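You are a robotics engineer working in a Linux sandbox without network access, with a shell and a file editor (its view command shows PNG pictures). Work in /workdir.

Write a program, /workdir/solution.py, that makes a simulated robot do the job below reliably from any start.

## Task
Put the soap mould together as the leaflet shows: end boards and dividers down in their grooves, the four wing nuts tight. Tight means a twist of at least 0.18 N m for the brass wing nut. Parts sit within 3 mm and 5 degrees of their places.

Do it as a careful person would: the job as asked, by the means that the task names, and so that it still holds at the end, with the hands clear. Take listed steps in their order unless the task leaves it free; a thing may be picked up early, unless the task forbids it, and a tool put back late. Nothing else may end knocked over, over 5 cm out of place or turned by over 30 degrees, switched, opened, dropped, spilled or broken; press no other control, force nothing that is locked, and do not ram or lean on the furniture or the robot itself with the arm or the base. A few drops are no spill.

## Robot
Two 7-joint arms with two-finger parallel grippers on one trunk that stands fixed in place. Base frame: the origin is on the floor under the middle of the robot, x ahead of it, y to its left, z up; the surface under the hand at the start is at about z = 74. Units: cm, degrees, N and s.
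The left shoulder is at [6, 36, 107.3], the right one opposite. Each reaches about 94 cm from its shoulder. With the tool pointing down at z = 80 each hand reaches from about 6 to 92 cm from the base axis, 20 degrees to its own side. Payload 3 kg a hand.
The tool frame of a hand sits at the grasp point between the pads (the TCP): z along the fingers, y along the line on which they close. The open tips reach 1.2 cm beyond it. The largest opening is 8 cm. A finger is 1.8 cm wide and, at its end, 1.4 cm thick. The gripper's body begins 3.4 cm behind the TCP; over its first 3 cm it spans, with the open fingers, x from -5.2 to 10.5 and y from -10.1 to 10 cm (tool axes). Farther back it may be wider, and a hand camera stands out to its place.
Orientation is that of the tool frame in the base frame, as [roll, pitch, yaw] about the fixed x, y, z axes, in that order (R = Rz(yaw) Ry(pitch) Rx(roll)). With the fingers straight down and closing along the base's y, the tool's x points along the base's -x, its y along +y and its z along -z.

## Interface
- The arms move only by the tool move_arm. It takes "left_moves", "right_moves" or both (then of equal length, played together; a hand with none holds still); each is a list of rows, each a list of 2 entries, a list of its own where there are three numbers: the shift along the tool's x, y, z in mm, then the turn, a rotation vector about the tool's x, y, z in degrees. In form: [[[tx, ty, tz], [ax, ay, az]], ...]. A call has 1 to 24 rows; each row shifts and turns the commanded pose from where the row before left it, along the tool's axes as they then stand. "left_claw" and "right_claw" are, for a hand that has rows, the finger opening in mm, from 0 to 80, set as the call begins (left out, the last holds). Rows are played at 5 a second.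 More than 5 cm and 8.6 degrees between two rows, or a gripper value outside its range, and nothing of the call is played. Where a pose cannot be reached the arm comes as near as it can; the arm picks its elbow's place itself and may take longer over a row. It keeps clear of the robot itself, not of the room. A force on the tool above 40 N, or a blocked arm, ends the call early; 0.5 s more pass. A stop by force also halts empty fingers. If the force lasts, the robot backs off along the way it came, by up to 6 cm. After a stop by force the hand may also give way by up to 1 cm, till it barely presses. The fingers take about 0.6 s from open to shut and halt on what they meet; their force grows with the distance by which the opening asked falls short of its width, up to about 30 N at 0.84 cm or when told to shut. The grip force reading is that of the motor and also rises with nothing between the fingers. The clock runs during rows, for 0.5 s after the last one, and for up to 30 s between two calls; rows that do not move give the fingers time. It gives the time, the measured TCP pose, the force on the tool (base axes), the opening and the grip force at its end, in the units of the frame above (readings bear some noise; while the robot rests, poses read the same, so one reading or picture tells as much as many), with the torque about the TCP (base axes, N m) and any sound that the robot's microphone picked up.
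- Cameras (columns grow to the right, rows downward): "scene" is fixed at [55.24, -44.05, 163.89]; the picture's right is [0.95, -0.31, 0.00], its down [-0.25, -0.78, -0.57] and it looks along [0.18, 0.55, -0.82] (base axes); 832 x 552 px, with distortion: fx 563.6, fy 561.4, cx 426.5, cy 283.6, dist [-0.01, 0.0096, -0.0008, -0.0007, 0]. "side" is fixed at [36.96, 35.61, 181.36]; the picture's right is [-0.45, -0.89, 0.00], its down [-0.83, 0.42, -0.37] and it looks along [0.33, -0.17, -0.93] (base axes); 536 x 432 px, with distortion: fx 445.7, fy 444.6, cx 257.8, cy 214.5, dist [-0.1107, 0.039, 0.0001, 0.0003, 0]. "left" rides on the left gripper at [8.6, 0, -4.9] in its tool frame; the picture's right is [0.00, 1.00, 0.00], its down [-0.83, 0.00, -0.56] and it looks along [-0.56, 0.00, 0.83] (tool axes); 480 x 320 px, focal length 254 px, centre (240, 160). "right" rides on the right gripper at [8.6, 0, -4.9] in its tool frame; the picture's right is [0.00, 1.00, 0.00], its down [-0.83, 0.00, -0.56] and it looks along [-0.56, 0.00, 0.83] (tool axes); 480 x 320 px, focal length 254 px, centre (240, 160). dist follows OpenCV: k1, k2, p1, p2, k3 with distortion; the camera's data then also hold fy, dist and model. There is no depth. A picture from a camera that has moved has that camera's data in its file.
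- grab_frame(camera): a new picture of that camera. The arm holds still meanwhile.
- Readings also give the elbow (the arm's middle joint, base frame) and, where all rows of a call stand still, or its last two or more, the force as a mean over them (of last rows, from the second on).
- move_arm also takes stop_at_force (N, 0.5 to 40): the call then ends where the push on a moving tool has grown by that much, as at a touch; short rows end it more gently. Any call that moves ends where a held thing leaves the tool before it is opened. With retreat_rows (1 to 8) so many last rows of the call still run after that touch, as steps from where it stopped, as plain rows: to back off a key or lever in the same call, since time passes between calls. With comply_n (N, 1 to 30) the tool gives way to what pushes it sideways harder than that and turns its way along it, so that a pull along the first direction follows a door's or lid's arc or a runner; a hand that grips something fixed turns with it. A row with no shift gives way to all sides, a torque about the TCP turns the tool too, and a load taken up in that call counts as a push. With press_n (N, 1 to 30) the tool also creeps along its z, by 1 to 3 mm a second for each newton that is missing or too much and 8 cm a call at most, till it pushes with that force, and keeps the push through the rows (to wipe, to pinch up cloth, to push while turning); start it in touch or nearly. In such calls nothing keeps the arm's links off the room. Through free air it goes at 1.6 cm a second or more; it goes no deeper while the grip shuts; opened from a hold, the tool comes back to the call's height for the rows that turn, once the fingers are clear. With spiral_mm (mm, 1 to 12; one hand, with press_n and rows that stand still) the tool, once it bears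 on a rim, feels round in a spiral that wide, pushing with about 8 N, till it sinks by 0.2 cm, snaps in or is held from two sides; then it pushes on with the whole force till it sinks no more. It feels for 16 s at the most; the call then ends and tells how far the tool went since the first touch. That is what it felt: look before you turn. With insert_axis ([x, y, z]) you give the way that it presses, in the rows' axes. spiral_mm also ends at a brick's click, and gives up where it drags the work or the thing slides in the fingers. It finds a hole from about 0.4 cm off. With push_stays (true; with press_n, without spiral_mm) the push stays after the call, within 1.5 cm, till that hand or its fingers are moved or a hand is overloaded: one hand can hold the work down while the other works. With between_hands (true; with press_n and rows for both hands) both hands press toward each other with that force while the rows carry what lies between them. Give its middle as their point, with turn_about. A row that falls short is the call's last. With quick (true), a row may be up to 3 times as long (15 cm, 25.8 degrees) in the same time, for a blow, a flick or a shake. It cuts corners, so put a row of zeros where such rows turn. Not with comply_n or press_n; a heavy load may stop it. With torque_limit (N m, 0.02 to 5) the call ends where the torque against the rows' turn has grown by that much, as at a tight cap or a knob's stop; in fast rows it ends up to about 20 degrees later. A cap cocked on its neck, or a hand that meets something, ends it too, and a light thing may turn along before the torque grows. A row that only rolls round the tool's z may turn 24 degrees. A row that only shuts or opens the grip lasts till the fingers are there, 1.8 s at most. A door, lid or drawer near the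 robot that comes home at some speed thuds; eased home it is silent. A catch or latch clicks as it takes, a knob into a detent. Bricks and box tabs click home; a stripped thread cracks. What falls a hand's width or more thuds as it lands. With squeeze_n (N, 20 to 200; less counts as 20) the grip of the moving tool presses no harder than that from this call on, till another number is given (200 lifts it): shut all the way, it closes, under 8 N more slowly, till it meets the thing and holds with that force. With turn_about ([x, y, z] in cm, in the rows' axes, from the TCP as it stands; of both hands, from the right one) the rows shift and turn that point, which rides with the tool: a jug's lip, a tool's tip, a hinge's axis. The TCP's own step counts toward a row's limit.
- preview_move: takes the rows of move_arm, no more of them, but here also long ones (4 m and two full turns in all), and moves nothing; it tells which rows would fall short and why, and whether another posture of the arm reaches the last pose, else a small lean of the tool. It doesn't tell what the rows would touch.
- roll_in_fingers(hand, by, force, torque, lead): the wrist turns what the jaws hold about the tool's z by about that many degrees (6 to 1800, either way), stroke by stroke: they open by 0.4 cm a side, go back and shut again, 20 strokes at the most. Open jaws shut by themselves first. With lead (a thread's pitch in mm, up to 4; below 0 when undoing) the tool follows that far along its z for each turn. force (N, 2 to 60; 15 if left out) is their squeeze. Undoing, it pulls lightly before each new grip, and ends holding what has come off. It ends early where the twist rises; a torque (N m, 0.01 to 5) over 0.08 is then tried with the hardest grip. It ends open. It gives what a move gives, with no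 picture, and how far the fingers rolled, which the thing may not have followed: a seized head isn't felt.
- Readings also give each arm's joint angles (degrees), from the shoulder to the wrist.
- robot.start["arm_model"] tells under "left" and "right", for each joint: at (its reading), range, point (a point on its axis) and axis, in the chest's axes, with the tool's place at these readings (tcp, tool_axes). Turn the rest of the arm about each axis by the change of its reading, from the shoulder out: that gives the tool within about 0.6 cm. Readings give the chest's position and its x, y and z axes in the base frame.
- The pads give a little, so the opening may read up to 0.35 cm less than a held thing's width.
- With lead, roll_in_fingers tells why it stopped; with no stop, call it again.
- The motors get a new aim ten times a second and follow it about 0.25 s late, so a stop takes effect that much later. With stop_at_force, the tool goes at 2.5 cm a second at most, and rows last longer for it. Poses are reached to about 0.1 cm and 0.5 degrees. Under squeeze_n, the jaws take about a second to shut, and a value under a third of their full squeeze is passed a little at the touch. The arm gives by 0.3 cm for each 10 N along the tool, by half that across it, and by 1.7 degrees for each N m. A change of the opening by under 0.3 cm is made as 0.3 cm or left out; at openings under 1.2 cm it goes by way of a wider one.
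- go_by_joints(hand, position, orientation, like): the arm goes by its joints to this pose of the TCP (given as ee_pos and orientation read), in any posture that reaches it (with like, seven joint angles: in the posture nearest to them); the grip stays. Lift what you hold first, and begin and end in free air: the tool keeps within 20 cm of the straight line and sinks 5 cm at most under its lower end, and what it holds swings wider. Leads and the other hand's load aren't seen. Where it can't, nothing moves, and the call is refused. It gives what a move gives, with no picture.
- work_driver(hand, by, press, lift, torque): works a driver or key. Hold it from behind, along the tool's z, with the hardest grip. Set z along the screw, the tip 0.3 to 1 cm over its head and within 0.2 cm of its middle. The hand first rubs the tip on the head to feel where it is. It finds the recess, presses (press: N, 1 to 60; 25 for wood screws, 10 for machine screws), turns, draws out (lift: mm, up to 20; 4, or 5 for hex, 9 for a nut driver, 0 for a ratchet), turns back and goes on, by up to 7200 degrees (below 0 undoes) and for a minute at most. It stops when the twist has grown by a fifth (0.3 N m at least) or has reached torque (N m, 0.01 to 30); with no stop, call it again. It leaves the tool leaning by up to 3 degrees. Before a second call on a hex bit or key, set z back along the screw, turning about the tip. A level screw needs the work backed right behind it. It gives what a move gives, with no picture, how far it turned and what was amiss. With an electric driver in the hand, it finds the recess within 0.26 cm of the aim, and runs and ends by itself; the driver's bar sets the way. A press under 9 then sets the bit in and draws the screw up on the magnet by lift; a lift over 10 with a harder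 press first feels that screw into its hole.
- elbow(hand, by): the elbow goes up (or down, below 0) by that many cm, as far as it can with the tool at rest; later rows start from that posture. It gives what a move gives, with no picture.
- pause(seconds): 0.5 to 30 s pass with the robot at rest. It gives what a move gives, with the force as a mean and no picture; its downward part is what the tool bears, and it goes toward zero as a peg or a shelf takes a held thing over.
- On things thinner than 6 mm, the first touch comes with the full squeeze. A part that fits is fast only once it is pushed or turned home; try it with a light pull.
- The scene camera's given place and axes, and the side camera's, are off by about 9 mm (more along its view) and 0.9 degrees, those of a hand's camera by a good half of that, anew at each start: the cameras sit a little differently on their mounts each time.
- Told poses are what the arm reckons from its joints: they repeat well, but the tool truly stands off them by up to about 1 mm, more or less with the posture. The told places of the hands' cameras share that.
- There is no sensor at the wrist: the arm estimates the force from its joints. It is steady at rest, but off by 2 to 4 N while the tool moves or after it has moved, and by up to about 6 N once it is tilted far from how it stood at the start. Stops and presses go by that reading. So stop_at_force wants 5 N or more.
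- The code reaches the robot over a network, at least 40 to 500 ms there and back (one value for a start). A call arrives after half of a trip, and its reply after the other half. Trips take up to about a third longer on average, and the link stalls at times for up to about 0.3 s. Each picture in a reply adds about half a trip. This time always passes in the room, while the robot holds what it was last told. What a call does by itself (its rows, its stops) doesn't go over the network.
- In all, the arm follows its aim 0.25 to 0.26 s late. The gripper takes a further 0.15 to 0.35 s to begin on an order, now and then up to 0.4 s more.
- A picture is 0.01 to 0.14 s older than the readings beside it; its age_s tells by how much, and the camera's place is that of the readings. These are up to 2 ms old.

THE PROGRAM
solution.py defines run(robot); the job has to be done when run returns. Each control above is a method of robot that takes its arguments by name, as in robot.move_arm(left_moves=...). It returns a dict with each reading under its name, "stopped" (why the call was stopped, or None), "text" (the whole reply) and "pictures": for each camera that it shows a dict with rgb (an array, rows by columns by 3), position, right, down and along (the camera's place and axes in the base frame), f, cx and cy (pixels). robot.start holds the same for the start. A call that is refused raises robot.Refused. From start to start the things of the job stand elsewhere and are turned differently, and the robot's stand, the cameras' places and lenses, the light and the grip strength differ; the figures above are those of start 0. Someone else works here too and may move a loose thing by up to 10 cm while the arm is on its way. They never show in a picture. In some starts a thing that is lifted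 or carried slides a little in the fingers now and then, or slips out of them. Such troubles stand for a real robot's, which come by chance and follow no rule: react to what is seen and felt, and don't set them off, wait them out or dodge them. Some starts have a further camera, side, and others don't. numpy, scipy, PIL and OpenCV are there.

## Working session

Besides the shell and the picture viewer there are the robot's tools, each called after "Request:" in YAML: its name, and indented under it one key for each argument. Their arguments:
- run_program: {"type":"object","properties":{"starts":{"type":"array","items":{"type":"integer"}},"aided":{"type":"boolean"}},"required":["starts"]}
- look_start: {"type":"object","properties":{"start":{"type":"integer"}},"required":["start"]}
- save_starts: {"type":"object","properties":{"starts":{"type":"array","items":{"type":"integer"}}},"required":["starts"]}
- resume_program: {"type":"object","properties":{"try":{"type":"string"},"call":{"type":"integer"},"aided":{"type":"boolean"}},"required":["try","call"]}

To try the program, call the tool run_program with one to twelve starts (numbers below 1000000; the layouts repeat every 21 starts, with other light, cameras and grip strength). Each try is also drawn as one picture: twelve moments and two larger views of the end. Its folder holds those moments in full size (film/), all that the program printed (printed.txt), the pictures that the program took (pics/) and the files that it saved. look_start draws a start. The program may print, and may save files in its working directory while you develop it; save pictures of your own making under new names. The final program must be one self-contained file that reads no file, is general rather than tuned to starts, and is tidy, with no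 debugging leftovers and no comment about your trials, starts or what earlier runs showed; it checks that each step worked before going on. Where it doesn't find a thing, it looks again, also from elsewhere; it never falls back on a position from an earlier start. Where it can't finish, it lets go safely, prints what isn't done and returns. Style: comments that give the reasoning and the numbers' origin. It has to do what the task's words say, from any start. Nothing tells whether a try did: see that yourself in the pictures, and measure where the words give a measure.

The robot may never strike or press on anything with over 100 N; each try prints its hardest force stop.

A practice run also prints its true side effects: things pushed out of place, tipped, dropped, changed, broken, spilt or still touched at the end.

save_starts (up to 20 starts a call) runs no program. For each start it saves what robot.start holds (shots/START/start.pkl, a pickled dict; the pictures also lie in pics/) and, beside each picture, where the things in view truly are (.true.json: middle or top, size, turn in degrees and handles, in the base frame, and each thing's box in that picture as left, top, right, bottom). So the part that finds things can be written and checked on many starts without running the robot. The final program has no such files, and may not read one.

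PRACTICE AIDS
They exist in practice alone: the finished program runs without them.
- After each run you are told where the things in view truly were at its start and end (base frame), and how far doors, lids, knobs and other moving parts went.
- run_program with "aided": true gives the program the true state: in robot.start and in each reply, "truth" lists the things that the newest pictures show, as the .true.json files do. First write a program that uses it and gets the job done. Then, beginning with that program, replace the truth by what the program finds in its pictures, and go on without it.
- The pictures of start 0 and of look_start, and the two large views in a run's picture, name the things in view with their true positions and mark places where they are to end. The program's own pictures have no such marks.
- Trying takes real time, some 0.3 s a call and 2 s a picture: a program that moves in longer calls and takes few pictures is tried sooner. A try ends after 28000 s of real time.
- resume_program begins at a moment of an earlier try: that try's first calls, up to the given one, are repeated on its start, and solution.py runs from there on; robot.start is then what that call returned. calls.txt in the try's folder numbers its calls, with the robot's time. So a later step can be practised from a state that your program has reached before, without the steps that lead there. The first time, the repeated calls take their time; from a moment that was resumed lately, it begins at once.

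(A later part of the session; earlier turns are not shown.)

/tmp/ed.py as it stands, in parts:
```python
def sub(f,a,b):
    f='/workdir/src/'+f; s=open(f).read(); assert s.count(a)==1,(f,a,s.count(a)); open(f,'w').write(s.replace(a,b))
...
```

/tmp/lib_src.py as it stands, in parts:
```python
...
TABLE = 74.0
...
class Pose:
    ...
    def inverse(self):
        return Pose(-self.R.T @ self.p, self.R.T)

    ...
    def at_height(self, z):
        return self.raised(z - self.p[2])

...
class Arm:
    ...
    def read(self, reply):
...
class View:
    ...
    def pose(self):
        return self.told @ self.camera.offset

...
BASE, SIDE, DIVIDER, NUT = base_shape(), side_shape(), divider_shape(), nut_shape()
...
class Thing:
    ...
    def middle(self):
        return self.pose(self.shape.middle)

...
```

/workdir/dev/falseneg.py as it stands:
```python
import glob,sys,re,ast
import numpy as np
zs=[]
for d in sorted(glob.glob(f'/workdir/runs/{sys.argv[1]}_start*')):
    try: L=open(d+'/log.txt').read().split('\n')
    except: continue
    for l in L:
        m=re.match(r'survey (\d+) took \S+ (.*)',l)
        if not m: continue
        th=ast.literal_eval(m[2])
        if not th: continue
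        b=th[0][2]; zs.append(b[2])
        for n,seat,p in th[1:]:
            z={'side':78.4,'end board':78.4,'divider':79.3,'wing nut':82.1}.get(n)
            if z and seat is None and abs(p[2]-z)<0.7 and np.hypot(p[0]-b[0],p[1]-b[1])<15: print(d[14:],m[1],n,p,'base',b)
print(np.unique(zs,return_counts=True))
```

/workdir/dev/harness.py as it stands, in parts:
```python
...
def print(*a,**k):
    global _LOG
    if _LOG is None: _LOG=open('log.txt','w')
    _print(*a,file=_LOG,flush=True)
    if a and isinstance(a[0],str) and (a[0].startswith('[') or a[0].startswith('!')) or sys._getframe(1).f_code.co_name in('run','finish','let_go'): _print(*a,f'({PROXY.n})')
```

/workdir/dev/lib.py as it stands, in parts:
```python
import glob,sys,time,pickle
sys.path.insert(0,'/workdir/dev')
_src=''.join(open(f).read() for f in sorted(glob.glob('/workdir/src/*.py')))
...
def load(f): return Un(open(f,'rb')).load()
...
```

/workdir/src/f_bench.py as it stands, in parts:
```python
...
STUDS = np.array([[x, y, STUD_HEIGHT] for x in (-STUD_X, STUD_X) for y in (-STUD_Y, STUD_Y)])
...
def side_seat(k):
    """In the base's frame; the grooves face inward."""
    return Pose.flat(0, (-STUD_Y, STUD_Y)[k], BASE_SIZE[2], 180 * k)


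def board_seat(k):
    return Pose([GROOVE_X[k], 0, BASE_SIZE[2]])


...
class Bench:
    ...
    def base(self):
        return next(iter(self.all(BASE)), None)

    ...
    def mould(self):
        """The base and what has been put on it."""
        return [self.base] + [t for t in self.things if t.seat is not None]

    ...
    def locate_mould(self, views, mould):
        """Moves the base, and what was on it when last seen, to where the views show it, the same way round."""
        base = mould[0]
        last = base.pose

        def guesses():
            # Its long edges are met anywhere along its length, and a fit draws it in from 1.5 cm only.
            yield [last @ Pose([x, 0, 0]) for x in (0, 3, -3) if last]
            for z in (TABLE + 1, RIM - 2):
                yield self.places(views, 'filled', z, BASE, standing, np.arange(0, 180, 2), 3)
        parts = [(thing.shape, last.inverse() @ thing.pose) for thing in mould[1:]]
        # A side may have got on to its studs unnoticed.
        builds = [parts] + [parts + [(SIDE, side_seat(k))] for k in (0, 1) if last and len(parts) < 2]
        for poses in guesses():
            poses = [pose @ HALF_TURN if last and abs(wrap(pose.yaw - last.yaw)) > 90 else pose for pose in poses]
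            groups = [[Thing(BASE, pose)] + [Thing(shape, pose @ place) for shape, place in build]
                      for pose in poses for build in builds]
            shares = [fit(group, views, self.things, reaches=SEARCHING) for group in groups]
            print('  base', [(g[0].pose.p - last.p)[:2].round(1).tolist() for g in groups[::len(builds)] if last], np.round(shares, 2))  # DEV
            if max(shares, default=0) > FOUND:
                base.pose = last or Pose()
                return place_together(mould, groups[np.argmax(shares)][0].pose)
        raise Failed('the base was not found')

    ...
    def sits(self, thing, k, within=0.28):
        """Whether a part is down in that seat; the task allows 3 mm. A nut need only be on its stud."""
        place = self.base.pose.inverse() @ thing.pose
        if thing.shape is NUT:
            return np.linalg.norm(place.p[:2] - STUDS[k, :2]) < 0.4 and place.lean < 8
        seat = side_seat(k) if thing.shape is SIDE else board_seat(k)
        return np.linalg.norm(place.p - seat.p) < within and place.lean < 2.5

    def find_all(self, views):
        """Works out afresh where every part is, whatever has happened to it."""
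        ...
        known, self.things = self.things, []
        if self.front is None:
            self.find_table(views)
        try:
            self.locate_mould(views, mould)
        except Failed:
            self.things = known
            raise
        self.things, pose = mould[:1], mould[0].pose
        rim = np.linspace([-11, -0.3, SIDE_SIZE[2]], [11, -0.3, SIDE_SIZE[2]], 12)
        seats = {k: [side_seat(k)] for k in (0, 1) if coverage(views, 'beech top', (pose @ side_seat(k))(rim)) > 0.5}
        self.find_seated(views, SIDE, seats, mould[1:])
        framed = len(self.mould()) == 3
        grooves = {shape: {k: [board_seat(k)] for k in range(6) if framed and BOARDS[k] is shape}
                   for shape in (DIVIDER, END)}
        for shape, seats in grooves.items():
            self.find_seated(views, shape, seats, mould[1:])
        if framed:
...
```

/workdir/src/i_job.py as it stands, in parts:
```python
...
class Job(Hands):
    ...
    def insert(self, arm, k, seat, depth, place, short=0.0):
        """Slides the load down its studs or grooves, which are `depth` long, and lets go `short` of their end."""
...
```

```bash
cd /workdir; cat src/h_job.py; cat dev/t_rank.py; cat dev/harness.py
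```

```text
# ---------------------------------------------------------------- handling
def between_pads(shape, pose):
    """The pose in the tool frame once the pads have centred a thing and turned it square to them."""
    axis = pose.R[:, np.abs(pose.R[1]).argmax()]
    pose = Pose(R=turn(np.degrees(np.cross(axis * np.sign(axis[1]), [0, 1, 0])))) @ pose
    return pose.shifted([0, -pose(shape.middle)[1], 0])


def skimming(point, R, level=TABLE):
    """The tool's pose that has a low point between the pads, their lowest corner 0.8 mm over that level."""
    height = level + 0.08 - 1.25 * R[2, 2] + 0.9 * abs(R[2, 0])
    # The more the hand leans, the nearer the point has to be to that corner.
    x = -np.clip(1.2 * R[2, 0], -0.6, 0.6)
    return Pose(point - R @ [x, 0, (point[2] - height - x * R[2, 0]) / R[2, 2]], R)


def way_out(thing, tool):
    """A hand leaves a thing upward; a side that stands on its end, back along the fingers."""
    return -tool.R[:, 2] if thing.on_end else UP


class Grip:
    """The tool's pose in a thing's frame, and the thing's width between the pads."""

    def __init__(self, pose, width, play=0.6, spread=0.0):
        self.pose, self.width, self.spread = pose, width, spread
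        # How far the fingers lean when the thing is upright.
        self.lean = np.linalg.norm(pose.tool_lean)
        # Under 1.2 cm the fingers go by way of a wider opening.
        self.opening = min(max(width + 2 * play, 1.4), 8.0)

    def holds(self, opening):
        """The pads give, so the opening reads up to 0.35 cm less than the width."""
        return max(self.width - 0.37 - self.spread, 0.1) < opening < self.width + 0.15 + self.spread


class Hands:
    """Takes, carries and sets down things."""

    def __init__(self, robot):
        self.bench = Bench()
        self.arms = self.left, self.right = [Arm(robot, name, self.bench) for name in ('left', 'right')]
        self.unfinished = []  # the grips, as (arm, pose), that did not end with the thing set down

    def use(self, arm):
        """The arms work one at a time; the other waits beside the robot."""
        for other in self.arms:
            if other is not arm or arm.astray:
                other.park()
        return arm

    @staticmethod
    def can_come_down(arm, relief, poses, opening, strained=False):
        """For each pose, whether the arm reaches it and the hand has room on its way down to it."""
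        able = relief.admits(poses, opening) if poses else np.zeros(0, bool)
        for rise in (0.0, 9.0):
            if able.any():
                q, stretch = arm.kinematics.solve([pose.raised(rise) for pose in itertools.compress(poses, able)])
                able[able] = arm.kinematics.within(q, stretch, strained) & relief.admits_arm(arm.kinematics.forearm(q))
        return able

    def can_grip(self, arm, relief, shape, poses, grip, strained=False):
        """For each of these poses of a part, whether the arm can take or leave it there by this grip."""
        tools = [pose @ grip.pose for pose in poses]
        able = self.can_come_down(arm, relief, tools, grip.opening, strained)
        # To a side on its end the hand comes from over its top, 6 cm off.
        for rise in (0, 12) if poses and Thing(shape, poses[0]).on_end else ():
            beside = [tool.shifted(rise * UP - 6 * tool.R[:, 2]) for tool in itertools.compress(tools, able)]
            able[able] = self.can_come_down(arm, relief, beside, grip.opening)
        return able

    def choose(self, thing, grips, goals, arms, strained=False):
        """The first grip, with an arm and a goal, that serves both to take the thing and to put it there.

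        One that has gone wrong in that very place comes last, and is given up after the second time.
        """
        def failures(grip, arm):
            return sum(other is arm and pose.near(thing.pose @ grip.pose, 1.0, 12.0) for other, pose in self.unfinished)
        relief = Relief(self.bench, [thing])
        for grip, arm in sorted(itertools.product(grips, arms), key=lambda pair: failures(*pair)):
            if failures(grip, arm) < 2 and self.can_grip(arm, relief, thing.shape, [thing.pose], grip, strained)[0]:
                for some in (goals[first:first + 200] for first in range(0, len(goals), 200)):
                    if able := list(itertools.compress(some, self.can_grip(arm, relief, thing.shape, some, grip))):
                        # One that leaves 2 cm to spare round the hand's body is better.
                        roomy = relief.admits_arm(np.array([(goal @ grip.pose)(BODY) for goal in able]))
                        return arm, grip, able[roomy.argmax()]
        return None

    def sees(self, arm, things, freedom=STANDING, view=None):
        """Fits things to a new picture; someone may have moved them since they were last seen."""
        poses = [thing.pose for thing in things]
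        share = fit(things, [view or arm.look()], self.bench.scene(arm.name), freedom, SEARCHING[1:])
        if share > (STILL_THERE if things[0].pose.near(poses[0], 0.4, 3.0) else FOUND):
            return True
        for thing, pose in zip(things, poses):
            thing.pose = pose
        return False

    def relook(self, arm, things, freedom=STANDING, view=None):
        if not self.sees(arm, things, freedom, view):
            raise Failed(f'the {things[0].shape.name} is not where it was')

    def lower(self, arm, goal, within=0.3):
        """Straight to a pose that should be free, feeling for what may be in the way."""
        arm.move(goal, step=0.5, settle=1, stop_at_force=10)
        if arm.pose.distance(goal) > within:
            raise Failed(f'the {arm.name} hand met something at {np.round(arm.pose.p, 1)}')

    def close_on(self, arm, things, grip):
        """Grips the first of some things that stand together."""
        thing = things[0]
        goal = thing.pose @ grip.pose
        out = way_out(thing, goal)
        # From 6 cm off the camera sees the thing ahead of the fingers.
        self.use(arm).travel(goal.shifted(6 * out), claw=grip.opening)
        view = arm.look()
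        if thing.racked:
            self.relook(arm, self.bench.rack(), view=view)
        self.relook(arm, things, view=view)
        goal = thing.pose @ grip.pose
        self.unfinished.append((arm, goal))
        # The last stretch runs along the pads, for a board that leans.
        closing = goal.R[:, 1]
        arm.move(goal.shifted(4 * unit(out - out @ closing * closing)))
        # Tips that are to press on a thing feel their way only till just over it, as a stop would ease them off.
        self.lower(arm, goal if grip.width else goal.raised(0.35))
        arm.hold = grip
        if not grip.width:
            arm.move(goal, settle=1)
            return
        # The pads turn a lying nut square, which presses it on the table; a soft grip leaves the arm time to give.
        if grip.spread:
            arm.grip(0, rows=7, squeeze_n=20)
        if not grip.holds(arm.grip(0, rows=6, squeeze_n=200)) or arm.stopped:
            raise Failed(f'the fingers missed the {thing.shape.name}')

    def take(self, arm, thing, grip):
        self.close_on(arm, [thing], grip)
        view = arm.look()
        held = view.tool.inverse() @ thing.pose
        arm.load, arm.origin = thing, thing.pose
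        thing.pose = arm.gripped = held if grip.spread else between_pads(thing.shape, held)
        thing.holder, thing.racked = arm.name, False
        arm.sighted = self.sight(arm, view, arm.gripped)
        # A board that has fallen into the mould may be jammed in a groove; a stiff pull would lift the side too.
        if arm.origin.lean > 6 and arm.origin(thing.shape.middle)[2] > FLOOR:
            if not arm.move(arm.aim.raised(4.8), step=0.2, comply_n=2):
                raise Failed(f'the {thing.shape.name} did not come free')
            arm.aim = arm.look().tool

    def sight(self, arm, view, guess):
        """The load's pose in the tool frame as one picture gives it; it is free to slide and pivot on the pads."""
        thing = Thing(arm.load.shape, guess)
        thing.holder = arm.name
        scene = [other for other in self.bench.scene(arm.name) if other is not arm.load]
        fit([thing], [view], scene, (0.4, 0.03, 0.4, 0.3, 3.0, 0.3), (0.6, 0.3, 0.15, 0.15))
        return thing.pose

    def release(self, arm):
        """Lets go and backs off till the camera sees the thing."""
        thing = arm.load
        thing.pose = arm.look().tool @ thing.pose
        thing.holder = arm.load = None
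        self.unfinished.pop()
        arm.grip(arm.hold.opening)
        arm.hold = None
        arm.move(arm.aim.shifted(7 * way_out(thing, arm.aim)), step=2.0)

    def check_load(self, arm, view):
        """Makes sure that the load is still there, and measures how it lies in the fingers."""
        thing = arm.load
        if not arm.hold.holds(arm.opening):
            raise Failed(f'the {thing.shape.name} slipped out of the fingers')
        sighted = self.sight(arm, view, arm.sighted)
        change = sighted @ arm.sighted.inverse()
        corners = arm.gripped(np.concatenate(thing.shape.corners))
        print('    slid', thing.shape.name, np.abs(change(corners) - corners).max(0), change.p, turn_vector(change.R))  # DEV
        # A picture tells this well only for a wide part; a board held by its faces shows just an edge.
        wide = thing.shape is SIDE or thing.shape is not NUT and abs(arm.gripped.R[1, 1]) > 0.9
        if wide and np.abs(change(corners) - corners).max() > 0.15:
            arm.gripped, arm.sighted = change @ arm.gripped, sighted
        thing.pose = arm.gripped
        fit([thing], [view], self.bench.scene(arm.name), (0.01, 0.03, 0.01, 0.3, 0.05, 0.3))

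    def put_down(self, arm, goal):
        """Sets the load on the table."""
        thing, tool = arm.load, goal @ arm.hold.pose
        # It may hang lower in the fingers than it was taken, most of all a side that hangs endways.
        sag = 4.0 if Thing(thing.shape, goal).on_end else 1.0
        arm.travel(tool.raised(sag + 1))
        self.check_load(arm, arm.look())
        if thing.shape is SIDE:
            # On its end it topples from 5 degrees of lean, so it is set right and pressed down lightly.
            tool = (goal @ thing.pose.inverse()).raised(-0.15)
            arm.move(tool.raised(sag + 1))
        self.lower(arm, tool, within=sag)
        self.release(arm)
        if thing.shape is SIDE:
            thing.pose = thing.pose.at_height(goal.p[2])

    def carry(self, thing, grips, goals, strained=False):
        """Moves a thing to the first of these places on the table that it can get to; returns the arm, if any."""
        plan = self.choose(thing, grips, goals, self.arms if thing.shape in (NUT, SIDE) else self.arms[::-1], strained)
        if plan:
            self.take(plan[0], thing, plan[1])
            self.put_down(plan[0], plan[2])
        return plan and plan[0]

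    def slide(self, arm, things, grip, poses):
        """Leads the first of some things along the table through these poses, as far as it follows."""
        self.close_on(arm, things, grip)
        first, slip = poses[0], Pose()
        # The route holds only if no one has moved them meanwhile.
        for k in range(1, len(poses), 6) if things[0].pose.near(first, 1.0, 4.0) else ():
            arrived = arm.play([pose @ grip.pose for pose in poses[k:k + 6]])
            led = arm.pose @ grip.pose.inverse()
            led = Pose([*led.p[:2], first.p[2]], turn([0, 0, (led @ first.inverse()).yaw]) @ first.R)
            place_together(things, led @ slip)
            if not (arrived and self.sees(arm, things) and things[0].pose.near(led, 1.5, 6.0)):
                break
            slip = led.inverse() @ things[0].pose
        arm.grip(grip.opening)
        arm.hold = None
        arm.move(arm.aim.raised(8), step=2.5)

    def let_go(self):
        """After a mishap: what is still held goes back where it came from, and the hands rise clear."""
        for arm in self.arms:
            arm.aim = arm.look().tool
            if arm.load and arm.hold.holds(arm.opening):
                goal = arm.origin @ arm.load.pose.inverse()
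                try:
                    arm.travel(goal.raised(2.5))
                    arm.move(goal, step=0.3, settle=1, stop_at_force=8)
                except Failed as reason:
                    print(f'Letting go here: {reason}.')
            if thing := arm.load:
                # Till the next survey it counts as right under the hand.
                pose = arm.aim @ thing.pose
                thing.pose = resting(thing.shape, pose(thing.shape.middle)[:2], pose.R)
                thing.holder = arm.load = None
            if arm.hold:
                arm.grip(arm.hold.opening)
                arm.hold = None
            if arm.aim.p[2] < self.bench.skyline + 8:
                arm.move(arm.aim.at_height(self.bench.skyline + 9), step=1.5)

    def line_up(self, arm, place):
        """Brings the load to the pose that `place` gives for each new picture."""
        for _ in range(4):
            view = arm.look()
            self.check_load(arm, view)
            want = place(view) @ arm.load.pose.inverse()
            corners = np.concatenate(arm.load.solids())
            error = np.abs(want(corners) - view.tool(corners)).max(0)
            print('    line_up', error)  # DEV
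            # The arm's own friction leaves about 0.5 mm.
            if (error < [0.07, 0.07, 0.12]).all():
                break
            arm.move(want @ view.tool.inverse() @ arm.aim, settle=1)
import lib
from lib import *
_add=Bench.add
def add(self,shape,poses,views,freedom=STANDING,reaches=SEARCHING,others=(),least=FOUND):
    if freedom is ANYHOW:
        for pose in poses[:8]:
            t=Thing(shape,pose); sh=fit([t],views,self.scene(),freedom,reaches)
            n=sum(len(edge_offsets(v,t,self.scene()+[t],0.2)[0]) for v in views)
            print('   ',shape.name,Thing(shape,pose).middle.round(1),'->',t.middle.round(1),'lean %.0f nx %.2f'%(t.pose.lean,t.pose.R[2,0]),'share %.2f n %d'%(sh,n))
    return _add(self,shape,poses,views,freedom,reaches,others,least)
if '-q' not in sys.argv: Bench.add=add
import builtins
lib.print=lambda *a,**k: builtins.print(*a) if a[0]=='  add' and len(a[3])>5 else None
for f in sys.argv[1:]:
    if f[0]=='-': continue
    views,b=load('/workdir/runs/'+f); print(f); b.find_all(views)


# ================= dev harness
import pickle,sys,os,time,io
np.set_printoptions(precision=2,suppress=True,linewidth=200)
class Proxy:
    def __init__(s,robot,n=0): s.r=robot; s.n=n; s.start=robot.start; s.Refused=robot.Refused; s.clock=0; s.truth={}
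    def __getattr__(s,k):
        f=getattr(s.r,k)
        def g(**kw):
            s.n+=1; out=f(**kw); s.clock=out.get('clock',s.clock); s.last=out
            if k=='move_arm': s.lastmove=out
            return out
        return g
SHAPES=dict(BASE=BASE,SIDE=SIDE,END=END,DIVIDER=DIVIDER,NUT=NUT,BLOCK=BLOCK)
class Pk(pickle.Pickler):
    def persistent_id(s,o):
        if isinstance(o,Proxy): return 'robot'
        if isinstance(o,Shape): return [k for k,v in SHAPES.items() if v is o][0]
        if isinstance(o,type) and globals().get(o.__name__) is o and o.__module__==__name__: return 'class:'+o.__name__
        if isinstance(o,Grid): return 'grid:%r'%o.cell
class Un(pickle.Unpickler):
    def persistent_load(s,i):
        if i=='robot': return PROXY
        if i.startswith('class:'): return globals()[i[6:]]
        if i.startswith('grid:'): return Grid(float(i[5:]))
        return SHAPES[i]
def dump(o,f):
    with open(f,'wb') as fh: Pk(fh).dump(o)
def load(f): return Un(open(f,'rb')).load()
def checkpoint(job,tag=''):
    dump((job,PROXY.n),f'state_{PROXY.n}.pkl'); print(f'[checkpoint {PROXY.n} t={PROXY.clock}] {tag}')
def begin(robot,state=None):
    global PROXY
    PROXY=Proxy(robot)
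    if state:
        job,PROXY.n=load(state); return job
    return Job(PROXY)
import traceback
VERBOSE=True; OVERLAY=True; DUMP=True
def pstr(p): return f'{p.p} r{turn_vector(p.R if p.R[2,2]>-0.3 else p.R@np.diag([-1.,1,-1]))}'
_play=Arm.play
def play(self,poses,claw=None,**o):
    ok=_play(self,poses,claw,**o)
    if VERBOSE: print(f'{PROXY.n} t{PROXY.clock} {self.name[0]} {sys._getframe(1).f_code.co_name}<{sys._getframe(2).f_code.co_name} n{len(poses)} p{self.pose.p} e{self.pose.p-poses[-1].p} F{self.force} Tz{self.torque[2]} o{self.opening} q{self.joints.round().astype(int).tolist()}'.replace(', ',',')+(f' STOP {self.stopped[:70]}' if self.stopped else '')+''.join(' SOUND '+l for l in PROXY.lastmove['text'].split('\n') if 'sound' in l.lower() or 'hear' in l.lower()))
    if ok and self.pose.distance(poses[-1])>0.7: print('SHORT',self.joints,PROXY.lastmove['text'][:700])
    return ok
Arm.play=play
_fit=fit
def fit(things,views,scene,freedom=STANDING,reaches=TRACKING):
    if len(views)==1 and DUMP:
        v=views[0]; v2=object.__new__(View); v2.__dict__={k:x for k,x in v.__dict__.items() if k not in('colours','materials','clear','dbg')}
        v2.rgb=None; blob=io.BytesIO(); Pk(blob).dump((things,v2,scene,freedom,reaches))
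        if not hasattr(v,'saved'): v.saved=PROXY.n; v.count=0; cv2.imwrite(f'v_{v.saved:04d}.png',v.rgb[...,::-1])
        open(f'v_{v.saved:04d}_{v.count}.pkl','wb').write(blob.getvalue()); v.count+=1
    before=things[0].pose; sh=_fit(things,views,scene,freedom,reaches); t=things[0]
    if len(views)==1:
        if VERBOSE: print(f'    fit {t.shape.name}{"+%d"%(len(things)-1) if len(things)>1 else ""} {"held" if t.holder else ""} share {sh:.2f} {pstr(t.pose)} d{t.pose.p-before.p} {turn_vector(t.pose.R@before.R.T)}')
        if OVERLAY:
            v=views[0]
            if not hasattr(v,'dbg'): v.dbg=cv2.resize(v.rgb,None,fx=2,fy=2,interpolation=cv2.INTER_CUBIC); v.num=PROXY.n
            for th in things:
                i,o,g=edge_offsets(v,th,[x for x in scene if x not in things]+things,0.2)
                for p,oo in zip(v.project(th.seen_from(v)(th.shape.points[i])),o):
                    cv2.circle(v.dbg,tuple(np.round((p+.5)*2-.5).astype(int)),1,(0,255,0) if abs(oo)<1.5 else (255,0,255),-1)
            cv2.imwrite(f'fit_{v.num:04d}.jpg',v.dbg[...,::-1])
    return sh
_find_all=Bench.find_all
def find_all(self,views):
    strip=[]
    for v in views:
        v2=object.__new__(View); v2.__dict__={k:x for k,x in v.__dict__.items() if k not in('colours','materials','clear','dbg')}; strip.append(v2)
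    dump((strip,self),f'survey_{PROXY.n}.pkl'); t0=time.process_time()
    try: _find_all(self,views)
    finally: print(f'survey {PROXY.n} took {time.process_time()-t0:.1f}',[(t.shape.name,t.seat,t.middle.round(1).tolist()) for t in self.things])
Bench.find_all=find_all
def _wrap(name):
    f=getattr(Job,name)
    def g(self,*a,**k):
        print(f'== {name} {PROXY.n} t={PROXY.clock}',[x.shape.name if isinstance(x,Thing) else x.name if isinstance(x,(Arm,Shape)) else x for x in a if isinstance(x,(Thing,Arm,int,Shape))])
        if name in('mount_sides','insert_boards','fit_nuts','survey') and PROXY.n>5: dump((self,PROXY.n),f'state_{PROXY.n}.pkl')
        return f(self,*a,**k)
    setattr(Job,name,g)
for _n in 'draw_out right_side fetch_side move_board insert_board make_room survey slide find_mould mount_sides insert_boards fit_nuts take insert move_nut start_thread screw_down let_go'.split(): _wrap(_n)
_print=print; _LOG=None
def print(*a,**k):
    global _LOG
    if _LOG is None: _LOG=open('log.txt','w')
    _print(*a,file=_LOG,flush=True)
    if a and isinstance(a[0],str) and (a[0].startswith('[') or a[0].startswith('!')) or sys._getframe(1).f_code.co_name in('run','finish','let_go'): _print(*a,f'({PROXY.n})')
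```

```bash
cd /workdir; cat > /tmp/zs.py <<'E'
import glob,re,ast,collections
import numpy as np
Z=collections.defaultdict(list)
for d in sorted(glob.glob('/workdir/runs/07[68]_start*')+glob.glob('/workdir/runs/06[468]_start*')):
    try: L=open(d+'/log.txt').read().split('\n')
    except: continue
    for l in L:
        m=re.match(r'survey (\d+) took \S+ (.*)',l)
        if not m: continue
        th=ast.literal_eval(m[2])
        if not th: continue
        Z['base'].append(th[0][2][2])
        for n,seat,p in th[1:]:
            if seat is not None: Z[n].append(p[2])
for k,v in Z.items(): print(k,dict(zip(*[x.tolist() for x in np.unique(v,return_counts=True)])))
E
python3 /tmp/zs.py; python3 dev/falseneg.py '07[68]'
```

```text
base {77.6: 9, 77.7: 23, 77.8: 86, 77.9: 105, 78.0: 30, 78.1: 1}
side {78.2: 2, 78.3: 119, 78.4: 207, 78.5: 7}
divider {79.1: 12, 79.2: 150, 79.3: 357, 79.4: 60, 79.5: 4}
end board {78.2: 8, 78.3: 116, 78.4: 170, 78.5: 20}
wing nut {81.9: 1, 82.0: 107, 82.1: 278, 82.2: 9}
078_start1073 786 divider [61.0, 0.2, 79.3] base [60.8, 6.1, 78.0]
078_start1073 845 divider [61.1, 4.1, 79.3] base [60.9, 6.1, 78.0]
078_start1083 297 side [56.6, 7.4, 78.3] base [61.1, 7.9, 77.6]
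078_start1083 297 end board [62.6, -2.3, 78.3] base [61.1, 7.9, 77.6]
078_start1083 297 end board [60.0, 18.2, 78.3] base [61.1, 7.9, 77.6]
078_start1083 363 end board [62.4, -2.3, 78.3] base [61.1, 7.8, 77.6]
(array([77.6, 77.7, 77.8, 77.9, 78. ]), array([ 3, 14, 40, 39, 13]))
```

```bash
cd /workdir; python3 - <<'E'
import sys; sys.path.insert(0,'/workdir/dev')
from ed import *
sub('f_bench.py','''        place = self.base.pose.inverse() @ thing.pose
        if thing.shape is NUT:
            return np.linalg.norm(place.p[:2] - STUDS[k, :2]) < 0.4 and place.lean < 8
        seat = side_seat(k) if thing.shape is SIDE else board_seat(k)
        return np.linalg.norm(place.p - seat.p) < within and place.lean < 2.5
''','''        place = self.base.pose.at_height(TABLE).inverse() @ thing.pose
        if thing.shape is NUT:
            return np.linalg.norm(place.p[:2] - STUDS[k, :2]) < 0.4 and place.lean < 8
        off = place.p - (side_seat(k) if thing.shape is SIDE else board_seat(k)).p
        # Sideways the studs and grooves hold it, so there the pictures' own error of 2 mm is allowed for.
        return abs(off[2]) < within and np.linalg.norm(off[:2]) < within + 0.2 and place.lean < 2.5
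''')
sub('f_bench.py','''        last = base.pose

        def guesses():
            # Its long edges are met anywhere along its length, and a fit draws it in from 1.5 cm only.
            yield [last @ Pose([x, 0, 0]) for x in (0, 3, -3) if last]
''','''        last = base.pose

        def guesses():
            # Its long edges are met anywhere along its length, and a fit draws it in from 1.5 cm only.
            yield [last.at_height(TABLE) @ Pose([x, 0, 0]) for x in (0, 3, -3) if last]
''')
E
cat > /tmp/t.py <<'E'
import sys; sys.path.insert(0,'/workdir/dev')
from lib import *
import lib
lib.print=lambda *a,**k: None
import builtins
for f in ['078_start1073/survey_786.pkl','078_start1073/survey_845.pkl','078_start1083/survey_297.pkl','078_start1083/survey_363.pkl']:
    views,b=load('/workdir/runs/'+f); b.find_all(views)
    builtins.print(f,[(t.shape.name,t.seat,t.middle.round(2).tolist()) for t in b.things])
E
cd dev; python3 /tmp/t.py
```

```text
078_start1073/survey_786.pkl [('base', None, [60.85, 6.08, 77.98]), ('side', 0, [65.7, 6.0, 78.35]), ('side', 1, [56.27, 6.24, 78.35]), ('divider', 1, [60.96, 0.19, 79.26]), ('divider', 2, [61.04, 4.13, 79.28]), ('divider', 3, [61.08, 8.17, 79.29]), ('divider', 4, [61.06, 12.13, 79.3]), ('end board', 0, [60.76, -4.11, 78.34]), ('end board', 5, [61.04, 16.41, 78.4]), ('wing nut', 0, [65.44, -6.8, 82.12]), ('wing nut', 1, [56.05, -6.6, 82.13]), ('wing nut', 2, [65.91, 18.77, 82.05]), ('wing nut', 3, [56.52, 18.97, 82.09]), ('slotted block', None, [79.78, -17.28, 75.12])]
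078_start1073/survey_845.pkl [('base', None, [60.86, 6.09, 77.96]), ('side', 0, [65.73, 6.03, 78.37]), ('side', 1, [56.27, 6.24, 78.33]), ('divider', 1, [60.85, 0.19, 79.25]), ('divider', 2, [61.07, 4.13, 79.25]), ('divider', 3, [61.11, 8.16, 79.27]), ('divider', 4, [61.05, 12.14, 79.28]), ('end board', 0, [60.81, -4.14, 78.36]), ('end board', 5, [61.05, 16.44, 78.37]), ('wing nut', 0, [65.44, -6.8, 82.11]), ('wing nut', 1, [56.04, -6.58, 82.11]), ('wing nut', 2, [65.96, 18.78, 82.06]), ('wing nut', 3, [56.55, 19.01, 82.09]), ('slotted block', None, [79.77, -17.28, 75.11])]
078_start1083/survey_297.pkl [('base', None, [61.11, 7.88, 77.58]), ('side', 0, [56.62, 7.42, 78.32]), ('side', 1, [65.91, 8.41, 78.31]), ('divider', 1, [60.55, 13.87, 79.14]), ('divider', 2, [61.01, 9.88, 79.14]), ('divider', 3, [61.48, 5.91, 79.16]), ('end board', 0, [59.94, 18.22, 78.32]), ('end board', 5, [62.46, -2.38, 78.27]), ('slotted block', None, [67.06, -21.53, 75.12]), ('divider', None, [66.75, -15.43, 78.23]), ('wing nut', None, [83.2, 29.11, 74.7]), ('wing nut', None, [77.12, 18.7, 74.66]), ('wing nut', None, [76.08, 32.26, 74.63]), ('wing nut', None, [82.85, 20.42, 74.59])]
078_start1083/survey_363.pkl [('base', None, [61.12, 7.85, 77.67]), ('side', 1, [65.9, 8.33, 78.33]), ('slotted block', None, [67.06, -21.5, 75.13]), ('divider', None, [66.75, -15.43, 78.24]), ('side', None, [64.56, 28.84, 75.12]), ('wing nut', None, [83.22, 29.1, 74.66]), ('wing nut', None, [77.14, 18.69, 74.63]), ('wing nut', None, [76.05, 32.28, 74.65]), ('wing nut', None, [82.83, 20.43, 74.6]), ('end board', None, [62.38, -2.34, 78.3])]
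```

```bash
cd /workdir; python3 - <<'E'
import sys; sys.path.insert(0,'/workdir/dev')
from ed import *
sub('f_bench.py','''yield [last.at_height(TABLE) @ Pose([x, 0, 0])''','''yield [last @ Pose([x, 0, 0])''')
sub('f_bench.py','''        self.things, pose = mould[:1], mould[0].pose
''','''        self.things = mould[:1]
        pose = self.base.pose = self.base.pose.at_height(TABLE)
''')
E
cd dev; python3 /tmp/t.py | cut -c1-420; (OMP_NUM_THREADS=1 timeout 550 python3 t_nuts.py > /tmp/nuts.txt 2>&1 &) ; cat fuzz.py | head -50
```

```text
078_start1073/survey_786.pkl [('base', None, [60.85, 6.08, 77.85]), ('side', 0, [65.7, 6.0, 78.35]), ('side', 1, [56.27, 6.24, 78.35]), ('divider', 1, [60.95, 0.19, 79.26]), ('divider', 2, [61.04, 4.13, 79.28]), ('divider', 3, [61.1, 8.17, 79.29]), ('divider', 4, [61.06, 12.13, 79.3]), ('end board', 0, [60.75, -4.11, 78.34]), ('end board', 5, [61.03, 16.41, 78.4]), ('wing nut', 0, [65.44, -6.8, 82.12]), ('wing nut', 
078_start1073/survey_845.pkl [('base', None, [60.86, 6.09, 77.85]), ('side', 0, [65.73, 6.01, 78.36]), ('side', 1, [56.27, 6.24, 78.33]), ('divider', 1, [60.84, 0.19, 79.25]), ('divider', 2, [61.07, 4.13, 79.25]), ('divider', 3, [61.11, 8.16, 79.27]), ('divider', 4, [61.05, 12.14, 79.28]), ('end board', 0, [60.81, -4.14, 78.36]), ('end board', 5, [61.04, 16.44, 78.37]), ('wing nut', 0, [65.44, -6.8, 82.11]), ('wing n
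078_start1083/survey_297.pkl [('base', None, [61.11, 7.88, 77.85]), ('side', 0, [56.62, 7.41, 78.33]), ('side', 1, [65.91, 8.42, 78.31]), ('divider', 1, [60.54, 13.86, 79.14]), ('divider', 2, [61.01, 9.88, 79.14]), ('divider', 3, [61.46, 5.9, 79.16]), ('end board', 0, [59.94, 18.22, 78.32]), ('end board', 5, [62.46, -2.38, 78.27]), ('slotted block', None, [67.06, -21.53, 75.12]), ('divider', None, [66.75, -15.43, 78.
078_start1083/survey_363.pkl [('base', None, [61.12, 7.85, 77.85]), ('side', 1, [65.89, 8.32, 78.35]), ('slotted block', None, [67.06, -21.5, 75.13]), ('divider', None, [66.75, -15.43, 78.24]), ('side', None, [64.55, 28.85, 75.12]), ('wing nut', None, [83.22, 29.1, 74.66]), ('wing nut', None, [77.14, 18.69, 74.63]), ('wing nut', None, [76.05, 32.28, 74.65]), ('wing nut', None, [82.83, 20.43, 74.6]), ('end board', Non
"""fuzz.py SHAPE seed0 seed1 : dry plan with one random fall of that shape; prints dead ends"""
import lib
from lib import *
lib.fit=lambda *a,**k:0
arms=[FakeArm('left'),FakeArm('right')]
for a in arms: a.look=lambda:None
class Slip(Exception): pass
class Done(Exception): pass
class J(Job):
    def __init__(s,b,shape,rng):
        s.bench=b; s.arms=s.left,s.right=arms; s.tight=set(); s.unfinished=[]; s.log=[]; b.find_nuts=s.refind
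        s.shape,s.rng,s.dropped=shape,rng,None; s.count=rng.integers({SIDE:2,END:2,DIVIDER:4,NUT:8}[shape]); s.after=0
    def refind(s,v,rests=None): s.bench.things.append(s.t)
    def relook(s,*a,**k): pass
    def find_mould(s,arm): pass
    def say(s,x):
        if s.dropped: s.log.append(x); s.after+=1
    def slide(s,arm,things,grip,poses): place_together(things,poses[-1]); s.say('slide-'+things[0].shape.name+str(tuple(int(x) for x in things[0].middle[:2])).replace(' ',''))
    def take(s,arm,t,g): s.t=t; s.g=g; t.racked=False
    def maybe(s,to):
        t,rng,b=s.t,s.rng,s.bench
        if t.shape is not s.shape or s.dropped: return
        s.count-=1
        if s.count>=0: return
        rel=Relief(b,[t])
        for _ in range(3000):
            f=max(0,rng.uniform(-.4,.9)); xy=t.middle[:2]*(1-f)+f*to[:2]+rng.normal(size=2)*(3 if t.shape is SIDE else 4.5)
            if t.shape is NUT: p=lying_nut(*xy,rng.uniform(0,360),NUT_RESTS[rng.choice(4,p=[.7,.1,.1,.1])])
            elif t.shape is SIDE: p=resting(SIDE,xy,turn([0,0,t.pose.yaw+rng.normal()*15])@turn([rng.choice([90,-90]),0,0]))
            else: p=resting(t.shape,xy,turn([0,0,rng.uniform(0,360)])@turn([0,rng.choice([90,-90]),0]))
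            pts=p(patch(t.shape.low*[1,1,1],[t.shape.high[0]-t.shape.low[0],0,0],[0,0,t.shape.high[2]],0.5)) if t.shape is SIDE else p(t.shape.points)
            if rel.at(rel.room,pts).min()>0 and b.inside(p(t.shape.middle))>(2 if t.shape is NUT else 3): break
        else: raise Done
        t.pose=p; s.dropped=t; s.log.append(f'drop{t.middle[:2].round().astype(int)}'); s.pic=draw(b,[],3)
        pickle.dump([(t.shape.name,t.pose.p,t.pose.R,t.seat,t.racked) for t in b.things],open(f'/tmp/drop_{s.tag}.pkl','wb'))
        raise Slip
    def seat(s,k,pose):
        s.t.seat=k; s.t.pose=pose; s.say('seat')
        if s.t is s.dropped: raise Done
    def insert(s,arm,k,seat,*a):
        s.maybe((s.bench.base.pose@seat).p); s.seat(k,s.bench.base.pose@seat)
    def put_down(s,arm,goal):
        s.maybe(goal.p); t=s.t
        if t.shape is NUT: t.pose=standing(*goal.p[:2],goal.yaw) if goal.lean<60 else goal if goal(NUT.middle)[2]<75.3 else lying_nut(*goal(NUT.middle)[:2],goal.yaw)
        else: t.pose=resting(t.shape,goal(t.shape.middle)[:2],goal.R)
        s.say(f"{arm.name[0]}-{t.shape.name[:4]}{t.middle[:2].round().astype(int)}"+('^' if t.pose.lean<20 else '|' if t.on_end else '_'))
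    def start_thread(s,arm,k):
        s.maybe(s.bench.base.pose(STUDS[k])); s.tight.add(k); s.seat(k,s.bench.base.pose@nut_seats(k)[0])
def restore(tag):
    b=true_bench(int(tag.split('_')[1])%21); names={v.name:v for v in SHAPES.values()}; b.things=[]
```

```bash
cd /workdir; grep -n "Looking again" runs/078_start1081/log.txt | head; grep -n "met something" -B14 runs/078_start1081/log.txt | cut -c1-220 | head -40
```

```text
394:Looking again: the left hand met something at [80.  26.4 76.4].
504:Looking again: the left arm did not get to [67.1 18.7 85.9]: stopped in row 21 (left hand): the held thing left the tool; the commanded pose is now the measured one.
798:Looking again: the fingers missed the wing nut.
380-== move_nut 223 t=368.8 ['wing nut']
381-== take 223 t=368.8 ['left', 'wing nut']
382-225 t383.0 r park<use n25 p[ 62.04 -55.98 100.  ] e[0.04 0.02 0.  ] F[-0.5  0.7  2.5] Tz-0.23 o1.61 q[-3,13,-17,114,5,54,-23]
383-227 t390.4 l travel<close_on n25 p[76.55 40.13 81.37] e[0.06 0.03 0.04] F[-1.2 -1.3  2.6] Tz0.15 o4.8 q[-18,49,18,87,-19,47,-153]
384-    fit wing nut  share 0.95 [75.26 39.71 75.02] r[ 57.23 -40.07 -61.7 ] d[0.02 0.05 0.02] [ 0.  -0.   0.6]
385-229 t392.0 l move<close_on n1 p[76.57 40.24 79.43] e[0.07 0.08 0.09] F[-0.8 -0.4  2.3] Tz0.14 o4.8 q[-18,51,18,86,-19,46,-153]
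386-230 t394.8 l move<lower n10 p[76.57 40.25 75.47] e[0.07 0.09 0.13] F[-0.3  1.1  2.8] Tz0.11 o4.8 q[-17,56,17,84,-20,44,-152]
387-231 t397.2 l grip<close_on n6 p[76.57 40.25 75.44] e[0.07 0.08 0.09] F[-1.4  0.6  1.8] Tz0.11 o3.75 q[-17,55,17,84,-21,43,-152]
388-    fit wing nut held share 1.00 [-1.66  0.02  0.46] r[-54.15  54.2  -77.73] d[-0.23  0.02  0.03] [-0.    3.89 -0.06]
389-233 t403.2 l travel<put_down n23 p[79.91 26.42 77.44] e[0.04 0.06 0.11] F[-1.9 -1.1  1.3] Tz0.13 o3.75 q[4,58,5,72,-6,49,-61]
390-    fit wing nut held share 1.00 [-1.57  0.01  0.46] r[-57.01  57.25 -76.3 ] d[ 0.09 -0.    0.  ] [ 0.09  3.91 -0.08]
391-    slid wing nut [0.16 0.01 0.15] [ 0.06 -0.01 -0.11] [ 0.09  3.91 -0.08]
392-    fit wing nut held share 0.90 [-1.45  0.01  0.4 ] r[-51.23  51.17 -79.08] d[-0.02  0.01 -0.04] [-0.05 -0.02 -0.01]
393-235 t405.6 l move<lower n6 p[79.95 26.36 76.39] e[ 0.08 -0.    1.06] F[-2.2  1.   4.8] Tz0.1 o0.96 q[4,60,5,71,-6,49,-60] STOP stopped in row 5 (left hand): the held thing left the tool; the comman
394:Looking again: the left hand met something at [80.  26.4 76.4].
```

```bash
cd /workdir; cat src/b_arm.py; cat src/g_plan.py | sed -n 1,100p
```

```text
# ---------------------------------------------------------------- one arm
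def line(start, goal, step=4.5, swing=8.0, twist=None, level=True):
    """Poses along a straight line; `twist` is the whole turn about the vertical.

    With `level` the hand's lean turns with it, so that what it holds stays upright.
    Without, the lean keeps its bearing, which is what keeps far poses within reach.
    """
    twist = wrap(goal.tool_yaw - start.tool_yaw) if twist is None else twist
    carry = twist if level else 0.0
    lean, last_lean = start.tool_lean, turn([0, 0, -carry]) @ goal.tool_lean
    angle = np.hypot(twist, np.linalg.norm(last_lean - lean)) + 0.3 * min(abs(twist), np.linalg.norm(last_lean - lean))
    count = max(1, int(np.ceil(max(np.linalg.norm(goal.p - start.p) / step, angle / swing))))
    return [Pose(start.p + t * (goal.p - start.p),
                 turn(turn([0, 0, t * carry]) @ (lean + t * (last_lean - lean))) @ down(start.tool_yaw + t * twist))
            for t in np.arange(1, count + 1) / count]


class Arm:
    """Moves one hand. Rows are relative, so the commanded pose is kept here as `aim`."""

    def __init__(self, robot, name, bench):
        self.robot, self.name, self.bench = robot, name, bench
        start = robot.start
        chest = Pose(start['chest position'], np.array(start['chest axes']).T)
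        self.kinematics = Kinematics(start['arm_model'][name], chest)
        self.camera = Camera()
        self.load = self.hold = None  # the thing in the fingers, and the grip on it
        self.origin = None  # where the load was taken from
        self.gripped = self.sighted = None  # its pose in the tool frame as reckoned, and as a picture gave it then
        self.bias = np.zeros(3)
        self.read(start)
        self.look()
        self.aim = self.pose

    def read(self, reply):
        name = self.name
        R = Rotation.from_euler('xyz', reply[name + '_orientation'], degrees=True).as_matrix()
        self.told = np.array(reply[name + '_ee_pos'])
        self.pose = Pose(self.told + self.bias, R)
        self.joints = np.array(reply[name + '_joint angles'])
        self.opening = reply[name + '_opening']
        self.force = np.array(reply[name + '_contact_force'])  # DEV
        self.torque = np.array(reply[name + '_wrist_torque'])
        self.stopped = reply['stopped']

    def look(self):
        """A picture. Its camera data give the tool's pose more finely than the readings do."""
        picture = self.robot.grab_frame(camera=self.name)['pictures'][self.name]
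        view = View(picture, self.camera, self.opening)
        self.pose = view.tool
        self.bias += 0.3 * (view.tool.p - self.told - self.bias)
        return view

    def play(self, poses, claw=None, **options):
        """One row for each pose. Returns False if the robot ended the rows early."""
        if claw is not None:
            options[self.name + '_claw'] = 10.0 * claw
        for first in range(0, len(poses), 24):
            rows = []
            for pose in poses[first:first + 24]:
                step = self.aim.inverse() @ pose
                # The robot takes shifts in tenths of a mm; what is rounded off goes into the next row.
                shift, angles = np.round(10 * step.p, 1), np.round(turn_vector(step.R), 2)
                rows.append([shift.tolist(), angles.tolist()])
                self.aim = self.aim @ Pose(shift / 10, turn(angles))
            self.read(self.robot.move_arm(**{self.name + '_moves': rows}, **options))
            if self.stopped:
                self.aim = self.pose
                return False
        return True

    def move(self, goal, step=4.5, swing=8.0, settle=0, **options):
        return self.play(line(self.aim, goal, step, swing) + [goal] * settle, **options)

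    def roll(self, angle):
        """About the fingers' own axis, for which a row may be 24 degrees long."""
        count = int(abs(angle) / 23) + 1
        return self.play([self.aim @ Pose(R=turn([0, 0, angle * min(k + 1, count) / count])) for k in range(count + 1)])

    def first_yaw(self, p):
        """The yaw, over p, from which the wrist has its whole range left for tightening."""
        arm = self.kinematics
        return heading(p - arm.shoulder) + max(arm.spin * arm.low[6], arm.spin * arm.high[6]) - 4

    def turn_left(self):
        """How much farther the wrist can turn the tightening way."""
        arm = self.kinematics
        return arm.spin * self.joints[6] - min(arm.spin * arm.low[6], arm.spin * arm.high[6])

    def screw(self, axis, angle, sink=0.0, **options):
        """Clockwise about the vertical through a point."""
        count = int(np.ceil(angle / 8))
        return self.play([Pose(axis - sink * t * UP, turn([0, 0, -angle * t])) @ self.aim.shifted(-axis)
                          for t in np.arange(1, count + 1) / count], **options)

    def twist_to(self, goal):
        """The turn about the vertical that gets there without passing the wrist's end stop."""
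        arm = self.kinematics
        ends = [arm.spin * arm.wrist_angle(x.p, x.tool_yaw) + heading(x.p - arm.shoulder) for x in (self.aim, goal)]
        return ends[1] - ends[0]

    def clear_height(self, poses):
        """The TCP's height at which the hand and its load pass 1.3 cm over everything, turned as in these poses."""
        points = np.concatenate([hand_points(self.opening)] + (self.load.solids() if self.load else []))
        return self.bench.skyline + 1.3 - min((points @ pose.R[2]).min() for pose in poses)

    def travel(self, goal, claw=None):
        """Up to a clear height, across, and straight down."""
        # A board or side stays as it hangs, unless it is to be tipped.
        level = self.load and self.load.shape is not NUT and abs(self.aim.R[2, 2] - goal.R[2, 2]) < 0.03
        way = dict(twist=self.twist_to(goal), level=level)
        height = self.clear_height([self.aim] + line(self.aim, goal, **way))
        start, end = (x.at_height(max(x.p[2], height)) for x in (self.aim, goal))
        poses = line(self.aim, start, 2.5) if start.p[2] > self.aim.p[2] + 0.01 else []
        poses += line(start, end, **way)
        descent = line(end, goal, 2.5) if end.p[2] > goal.p[2] + 0.01 else []
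        if np.linalg.norm(goal.tool_lean) < 18:
            self.play(poses + [end] + descent + descent[-1:], claw)
        elif self.play(poses + [end], claw) and self.pose.near(end, 1.5, 3.0):
            # Behind a leaning hand the forearm comes low, and lower still with a drooping elbow.
            if abs(self.joints[2]) > 8:
                self.read(self.robot.elbow(hand=self.name, by=10))
            self.play(descent + [goal])
        if not self.pose.near(goal, 1.5, 3.0):
            self.aim = self.pose
            raise Failed(f'the {self.name} arm did not get to {np.round(goal.p, 1)}: {self.stopped}')
        # After a stop `aim` is only as good as a reading, and a slight twist in it adds up over a long
        # way. In free air the tool stands within 1.2 mm of its true aim, which tells that error.
        shift, angles = self.pose.p - self.aim.p, turn_vector(self.pose.R @ self.aim.R.T)
        if np.linalg.norm(shift) > 0.12:
            self.aim = Pose(self.pose.p, turn(0.5 * angles) @ self.aim.R)

    def grip(self, opening, rows=4, **options):
        self.play([self.aim] * rows, claw=opening, **options)
        return self.opening

    @property
    def astray(self):
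        """Whether the elbow has drifted so far that a shoulder joint may come to its end."""
        return self.joints[1] < 0 or abs(self.joints[2]) > 40

    def park(self):
        """Out of the other arm's way, with the elbow up and the upper arm leaning forward."""
        clear = self.bench.skyline + 9
        place = Pose([62.0, 56.0 * np.sign(self.kinematics.shoulder[1]), max(100.0, clear)], down(0))
        if self.aim.distance(place) > 0.5:
            top = self.aim.at_height(max(self.aim.p[2], clear))
            self.play(line(self.aim, top, 2.5) + line(top, place, twist=self.twist_to(place), level=False))
        if self.astray or self.pose.distance(place) > 1.0:
            like = self.kinematics.solve([place])[0][0]
            # If that is refused, the arm has to do with the posture that it has.
            with contextlib.suppress(self.robot.Refused):
                self.read(self.robot.go_by_joints(hand=self.name, position=place.p.tolist(),
                                                  orientation=[180.0, 0.0, 180.0], like=like.tolist()))
                self.aim = place


# ---------------------------------------------------------------- room for the hand
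def body_points():
    """The hand behind its fingers, in the tool frame, 3 mm larger than it measures in pictures."""
    angle = np.arange(0, 2 * np.pi, 0.3)
    wrist = [np.c_[5.5 * np.cos(angle), 5.5 * np.sin(angle), 0 * angle - back] for back in (11, 15, 20, 25)]
    # Half the width, and the outline in x and z, of the body, the camera and the box across from it.
    parts = [(10.6, [(-3.4, -10.5), (-3.4, -4.8), (-2.0, -3.1), (2.0, -3.1), (3.4, -4.8), (3.4, -10.5)]),
             (4.6, [(3.4, -4.8), (9.9, -4.8), (11.2, -6.7)]), (2.1, [(-2.8, -4.4), (-5.4, -4.4), (-5.5, -8.0)])]
    faces = [patch([x0, -y, z0], [x1 - x0, 0, z1 - z0], [0, 2 * y, 0], 0.9)
             for y, outline in parts for (x0, z0), (x1, z1) in zip(outline, outline[1:])]
    return np.concatenate(wrist + faces)


BODY = body_points()


def hand_points(opening):
    outline = [(0.0, 1.25), (1.4, 1.25), (1.55, -0.6), (3.4, -3.4)]
    faces = [patch([-0.9, side * (opening / 2 + y0), z0], [0, side * (y1 - y0), z1 - z0], [1.8, 0, 0], 0.5)
             for side in (1, -1) for (y0, z0), (y1, z1) in zip(outline, outline[1:])]
    return np.concatenate(faces + [BODY])


class Relief:
    """How high things stand over each cell of the table; they count 3 mm wider than they are."""

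    def __init__(self, bench, without=()):
        self.grid = bench.fine
        heights = np.float32(bench.backdrop)
        solids = [solid for thing in bench.scene() if thing not in without for solid in thing.solids()]
        for solid in sorted(solids, key=lambda solid: solid[:, 2].max()):
            cv2.fillConvexPoly(heights, cv2.convexHull(self.grid.cells(solid)[:, ::-1].copy()), solid[:, 2].max())
        self.heights = cv2.dilate(heights, cv2.getStructuringElement(cv2.MORPH_ELLIPSE, (3, 3)))
        # The points on the forearm lie up to 4 cm apart.
        self.wide = cv2.dilate(heights, cv2.getStructuringElement(cv2.MORPH_ELLIPSE, (19, 19)))
        self.room = ndimage.distance_transform_edt(self.heights < TABLE + 0.1) * self.grid.cell

    def at(self, values, points):
        return values[tuple(np.moveaxis(self.grid.cells(points), -1, 0))]

    def admits(self, poses, opening):
        """Whether the hand can come straight down to each pose."""
        points = hand_points(opening)
        placed = np.array([pose(points) for pose in poses])
        return (placed[..., 2] > self.at(self.heights, placed) - 0.02).all(1)

    def admits_arm(self, points):
        return (points[..., 2] > self.at(self.wide, points)).all(1)


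# ---------------------------------------------------------------- a route for the base
def on_base(states, local):
    """Where a point of the base lies when the base has this x, y and yaw."""
    x, y, yaw = np.moveaxis(np.asarray(states), -1, 0)
    c, s = np.cos(np.radians(yaw)), np.sin(np.radians(yaw))
    return np.stack([x + c * local[0] - s * local[1], y + s * local[0] + c * local[1]], -1)


def base_distance(states, xy):
    """How far a place lies from the base in each of these states."""
    local = on_base(states * [0, 0, -1], np.moveaxis(xy[..., :2] - states[..., :2], -1, 0))
    return np.linalg.norm(np.maximum(np.abs(local) - np.array(BASE_SIZE[:2]) / 2, 0), axis=-1)


def spare_reach(states, task):
    """By how much the hands, with their fingers straight down, reach all their points."""
    return Kinematics.UPRIGHT_REACH - np.maximum.reduce([arm.kinematics.radius(on_base(states, p)) for arm, p in task])


class BaseRoute:
    """Slides the base, in thought, to where the hands reach their work on it.

    A state is the base's x, y and yaw. A task lists pairs of an arm and a point of the base for it to reach.
    """

    TURN = 4.0

    def __init__(self, bench, arms):
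        self.bench, self.arms = bench, arms
        self.here = bench.state
        self.nuts = [nut.middle for nut in bench.loose(NUT)]
        self.relief = Relief(bench, bench.mould() + bench.loose(NUT))

    @staticmethod
    def nearest(states, distance):
        """The least that a function of places gives along the base's rim."""
        half = np.array(BASE_SIZE[:2]) / 2
        rim = [half * [t, s] for s in (-1, 1) for t in np.linspace(-1, 1, 25)]
        rim += [half * [s, t] for s in (-1, 1) for t in np.linspace(-1, 1, 11)]
        return reduce(np.minimum, (distance(on_base(states, point)) for point in rim))

    def gaps(self, states):
        """From the base's rim to the nearest big thing, to the table's edge and to the nearest nut."""
        nuts = [base_distance(states, nut) - NUT_SPAN / 2 for nut in self.nuts]
        return (self.nearest(states, lambda xy: self.relief.at(self.relief.room, xy)),
                self.nearest(states, self.bench.inside), reduce(np.minimum, nuts, np.full(states.shape[:-1], 20.0)))

    def spare_room(self, states, points):
```

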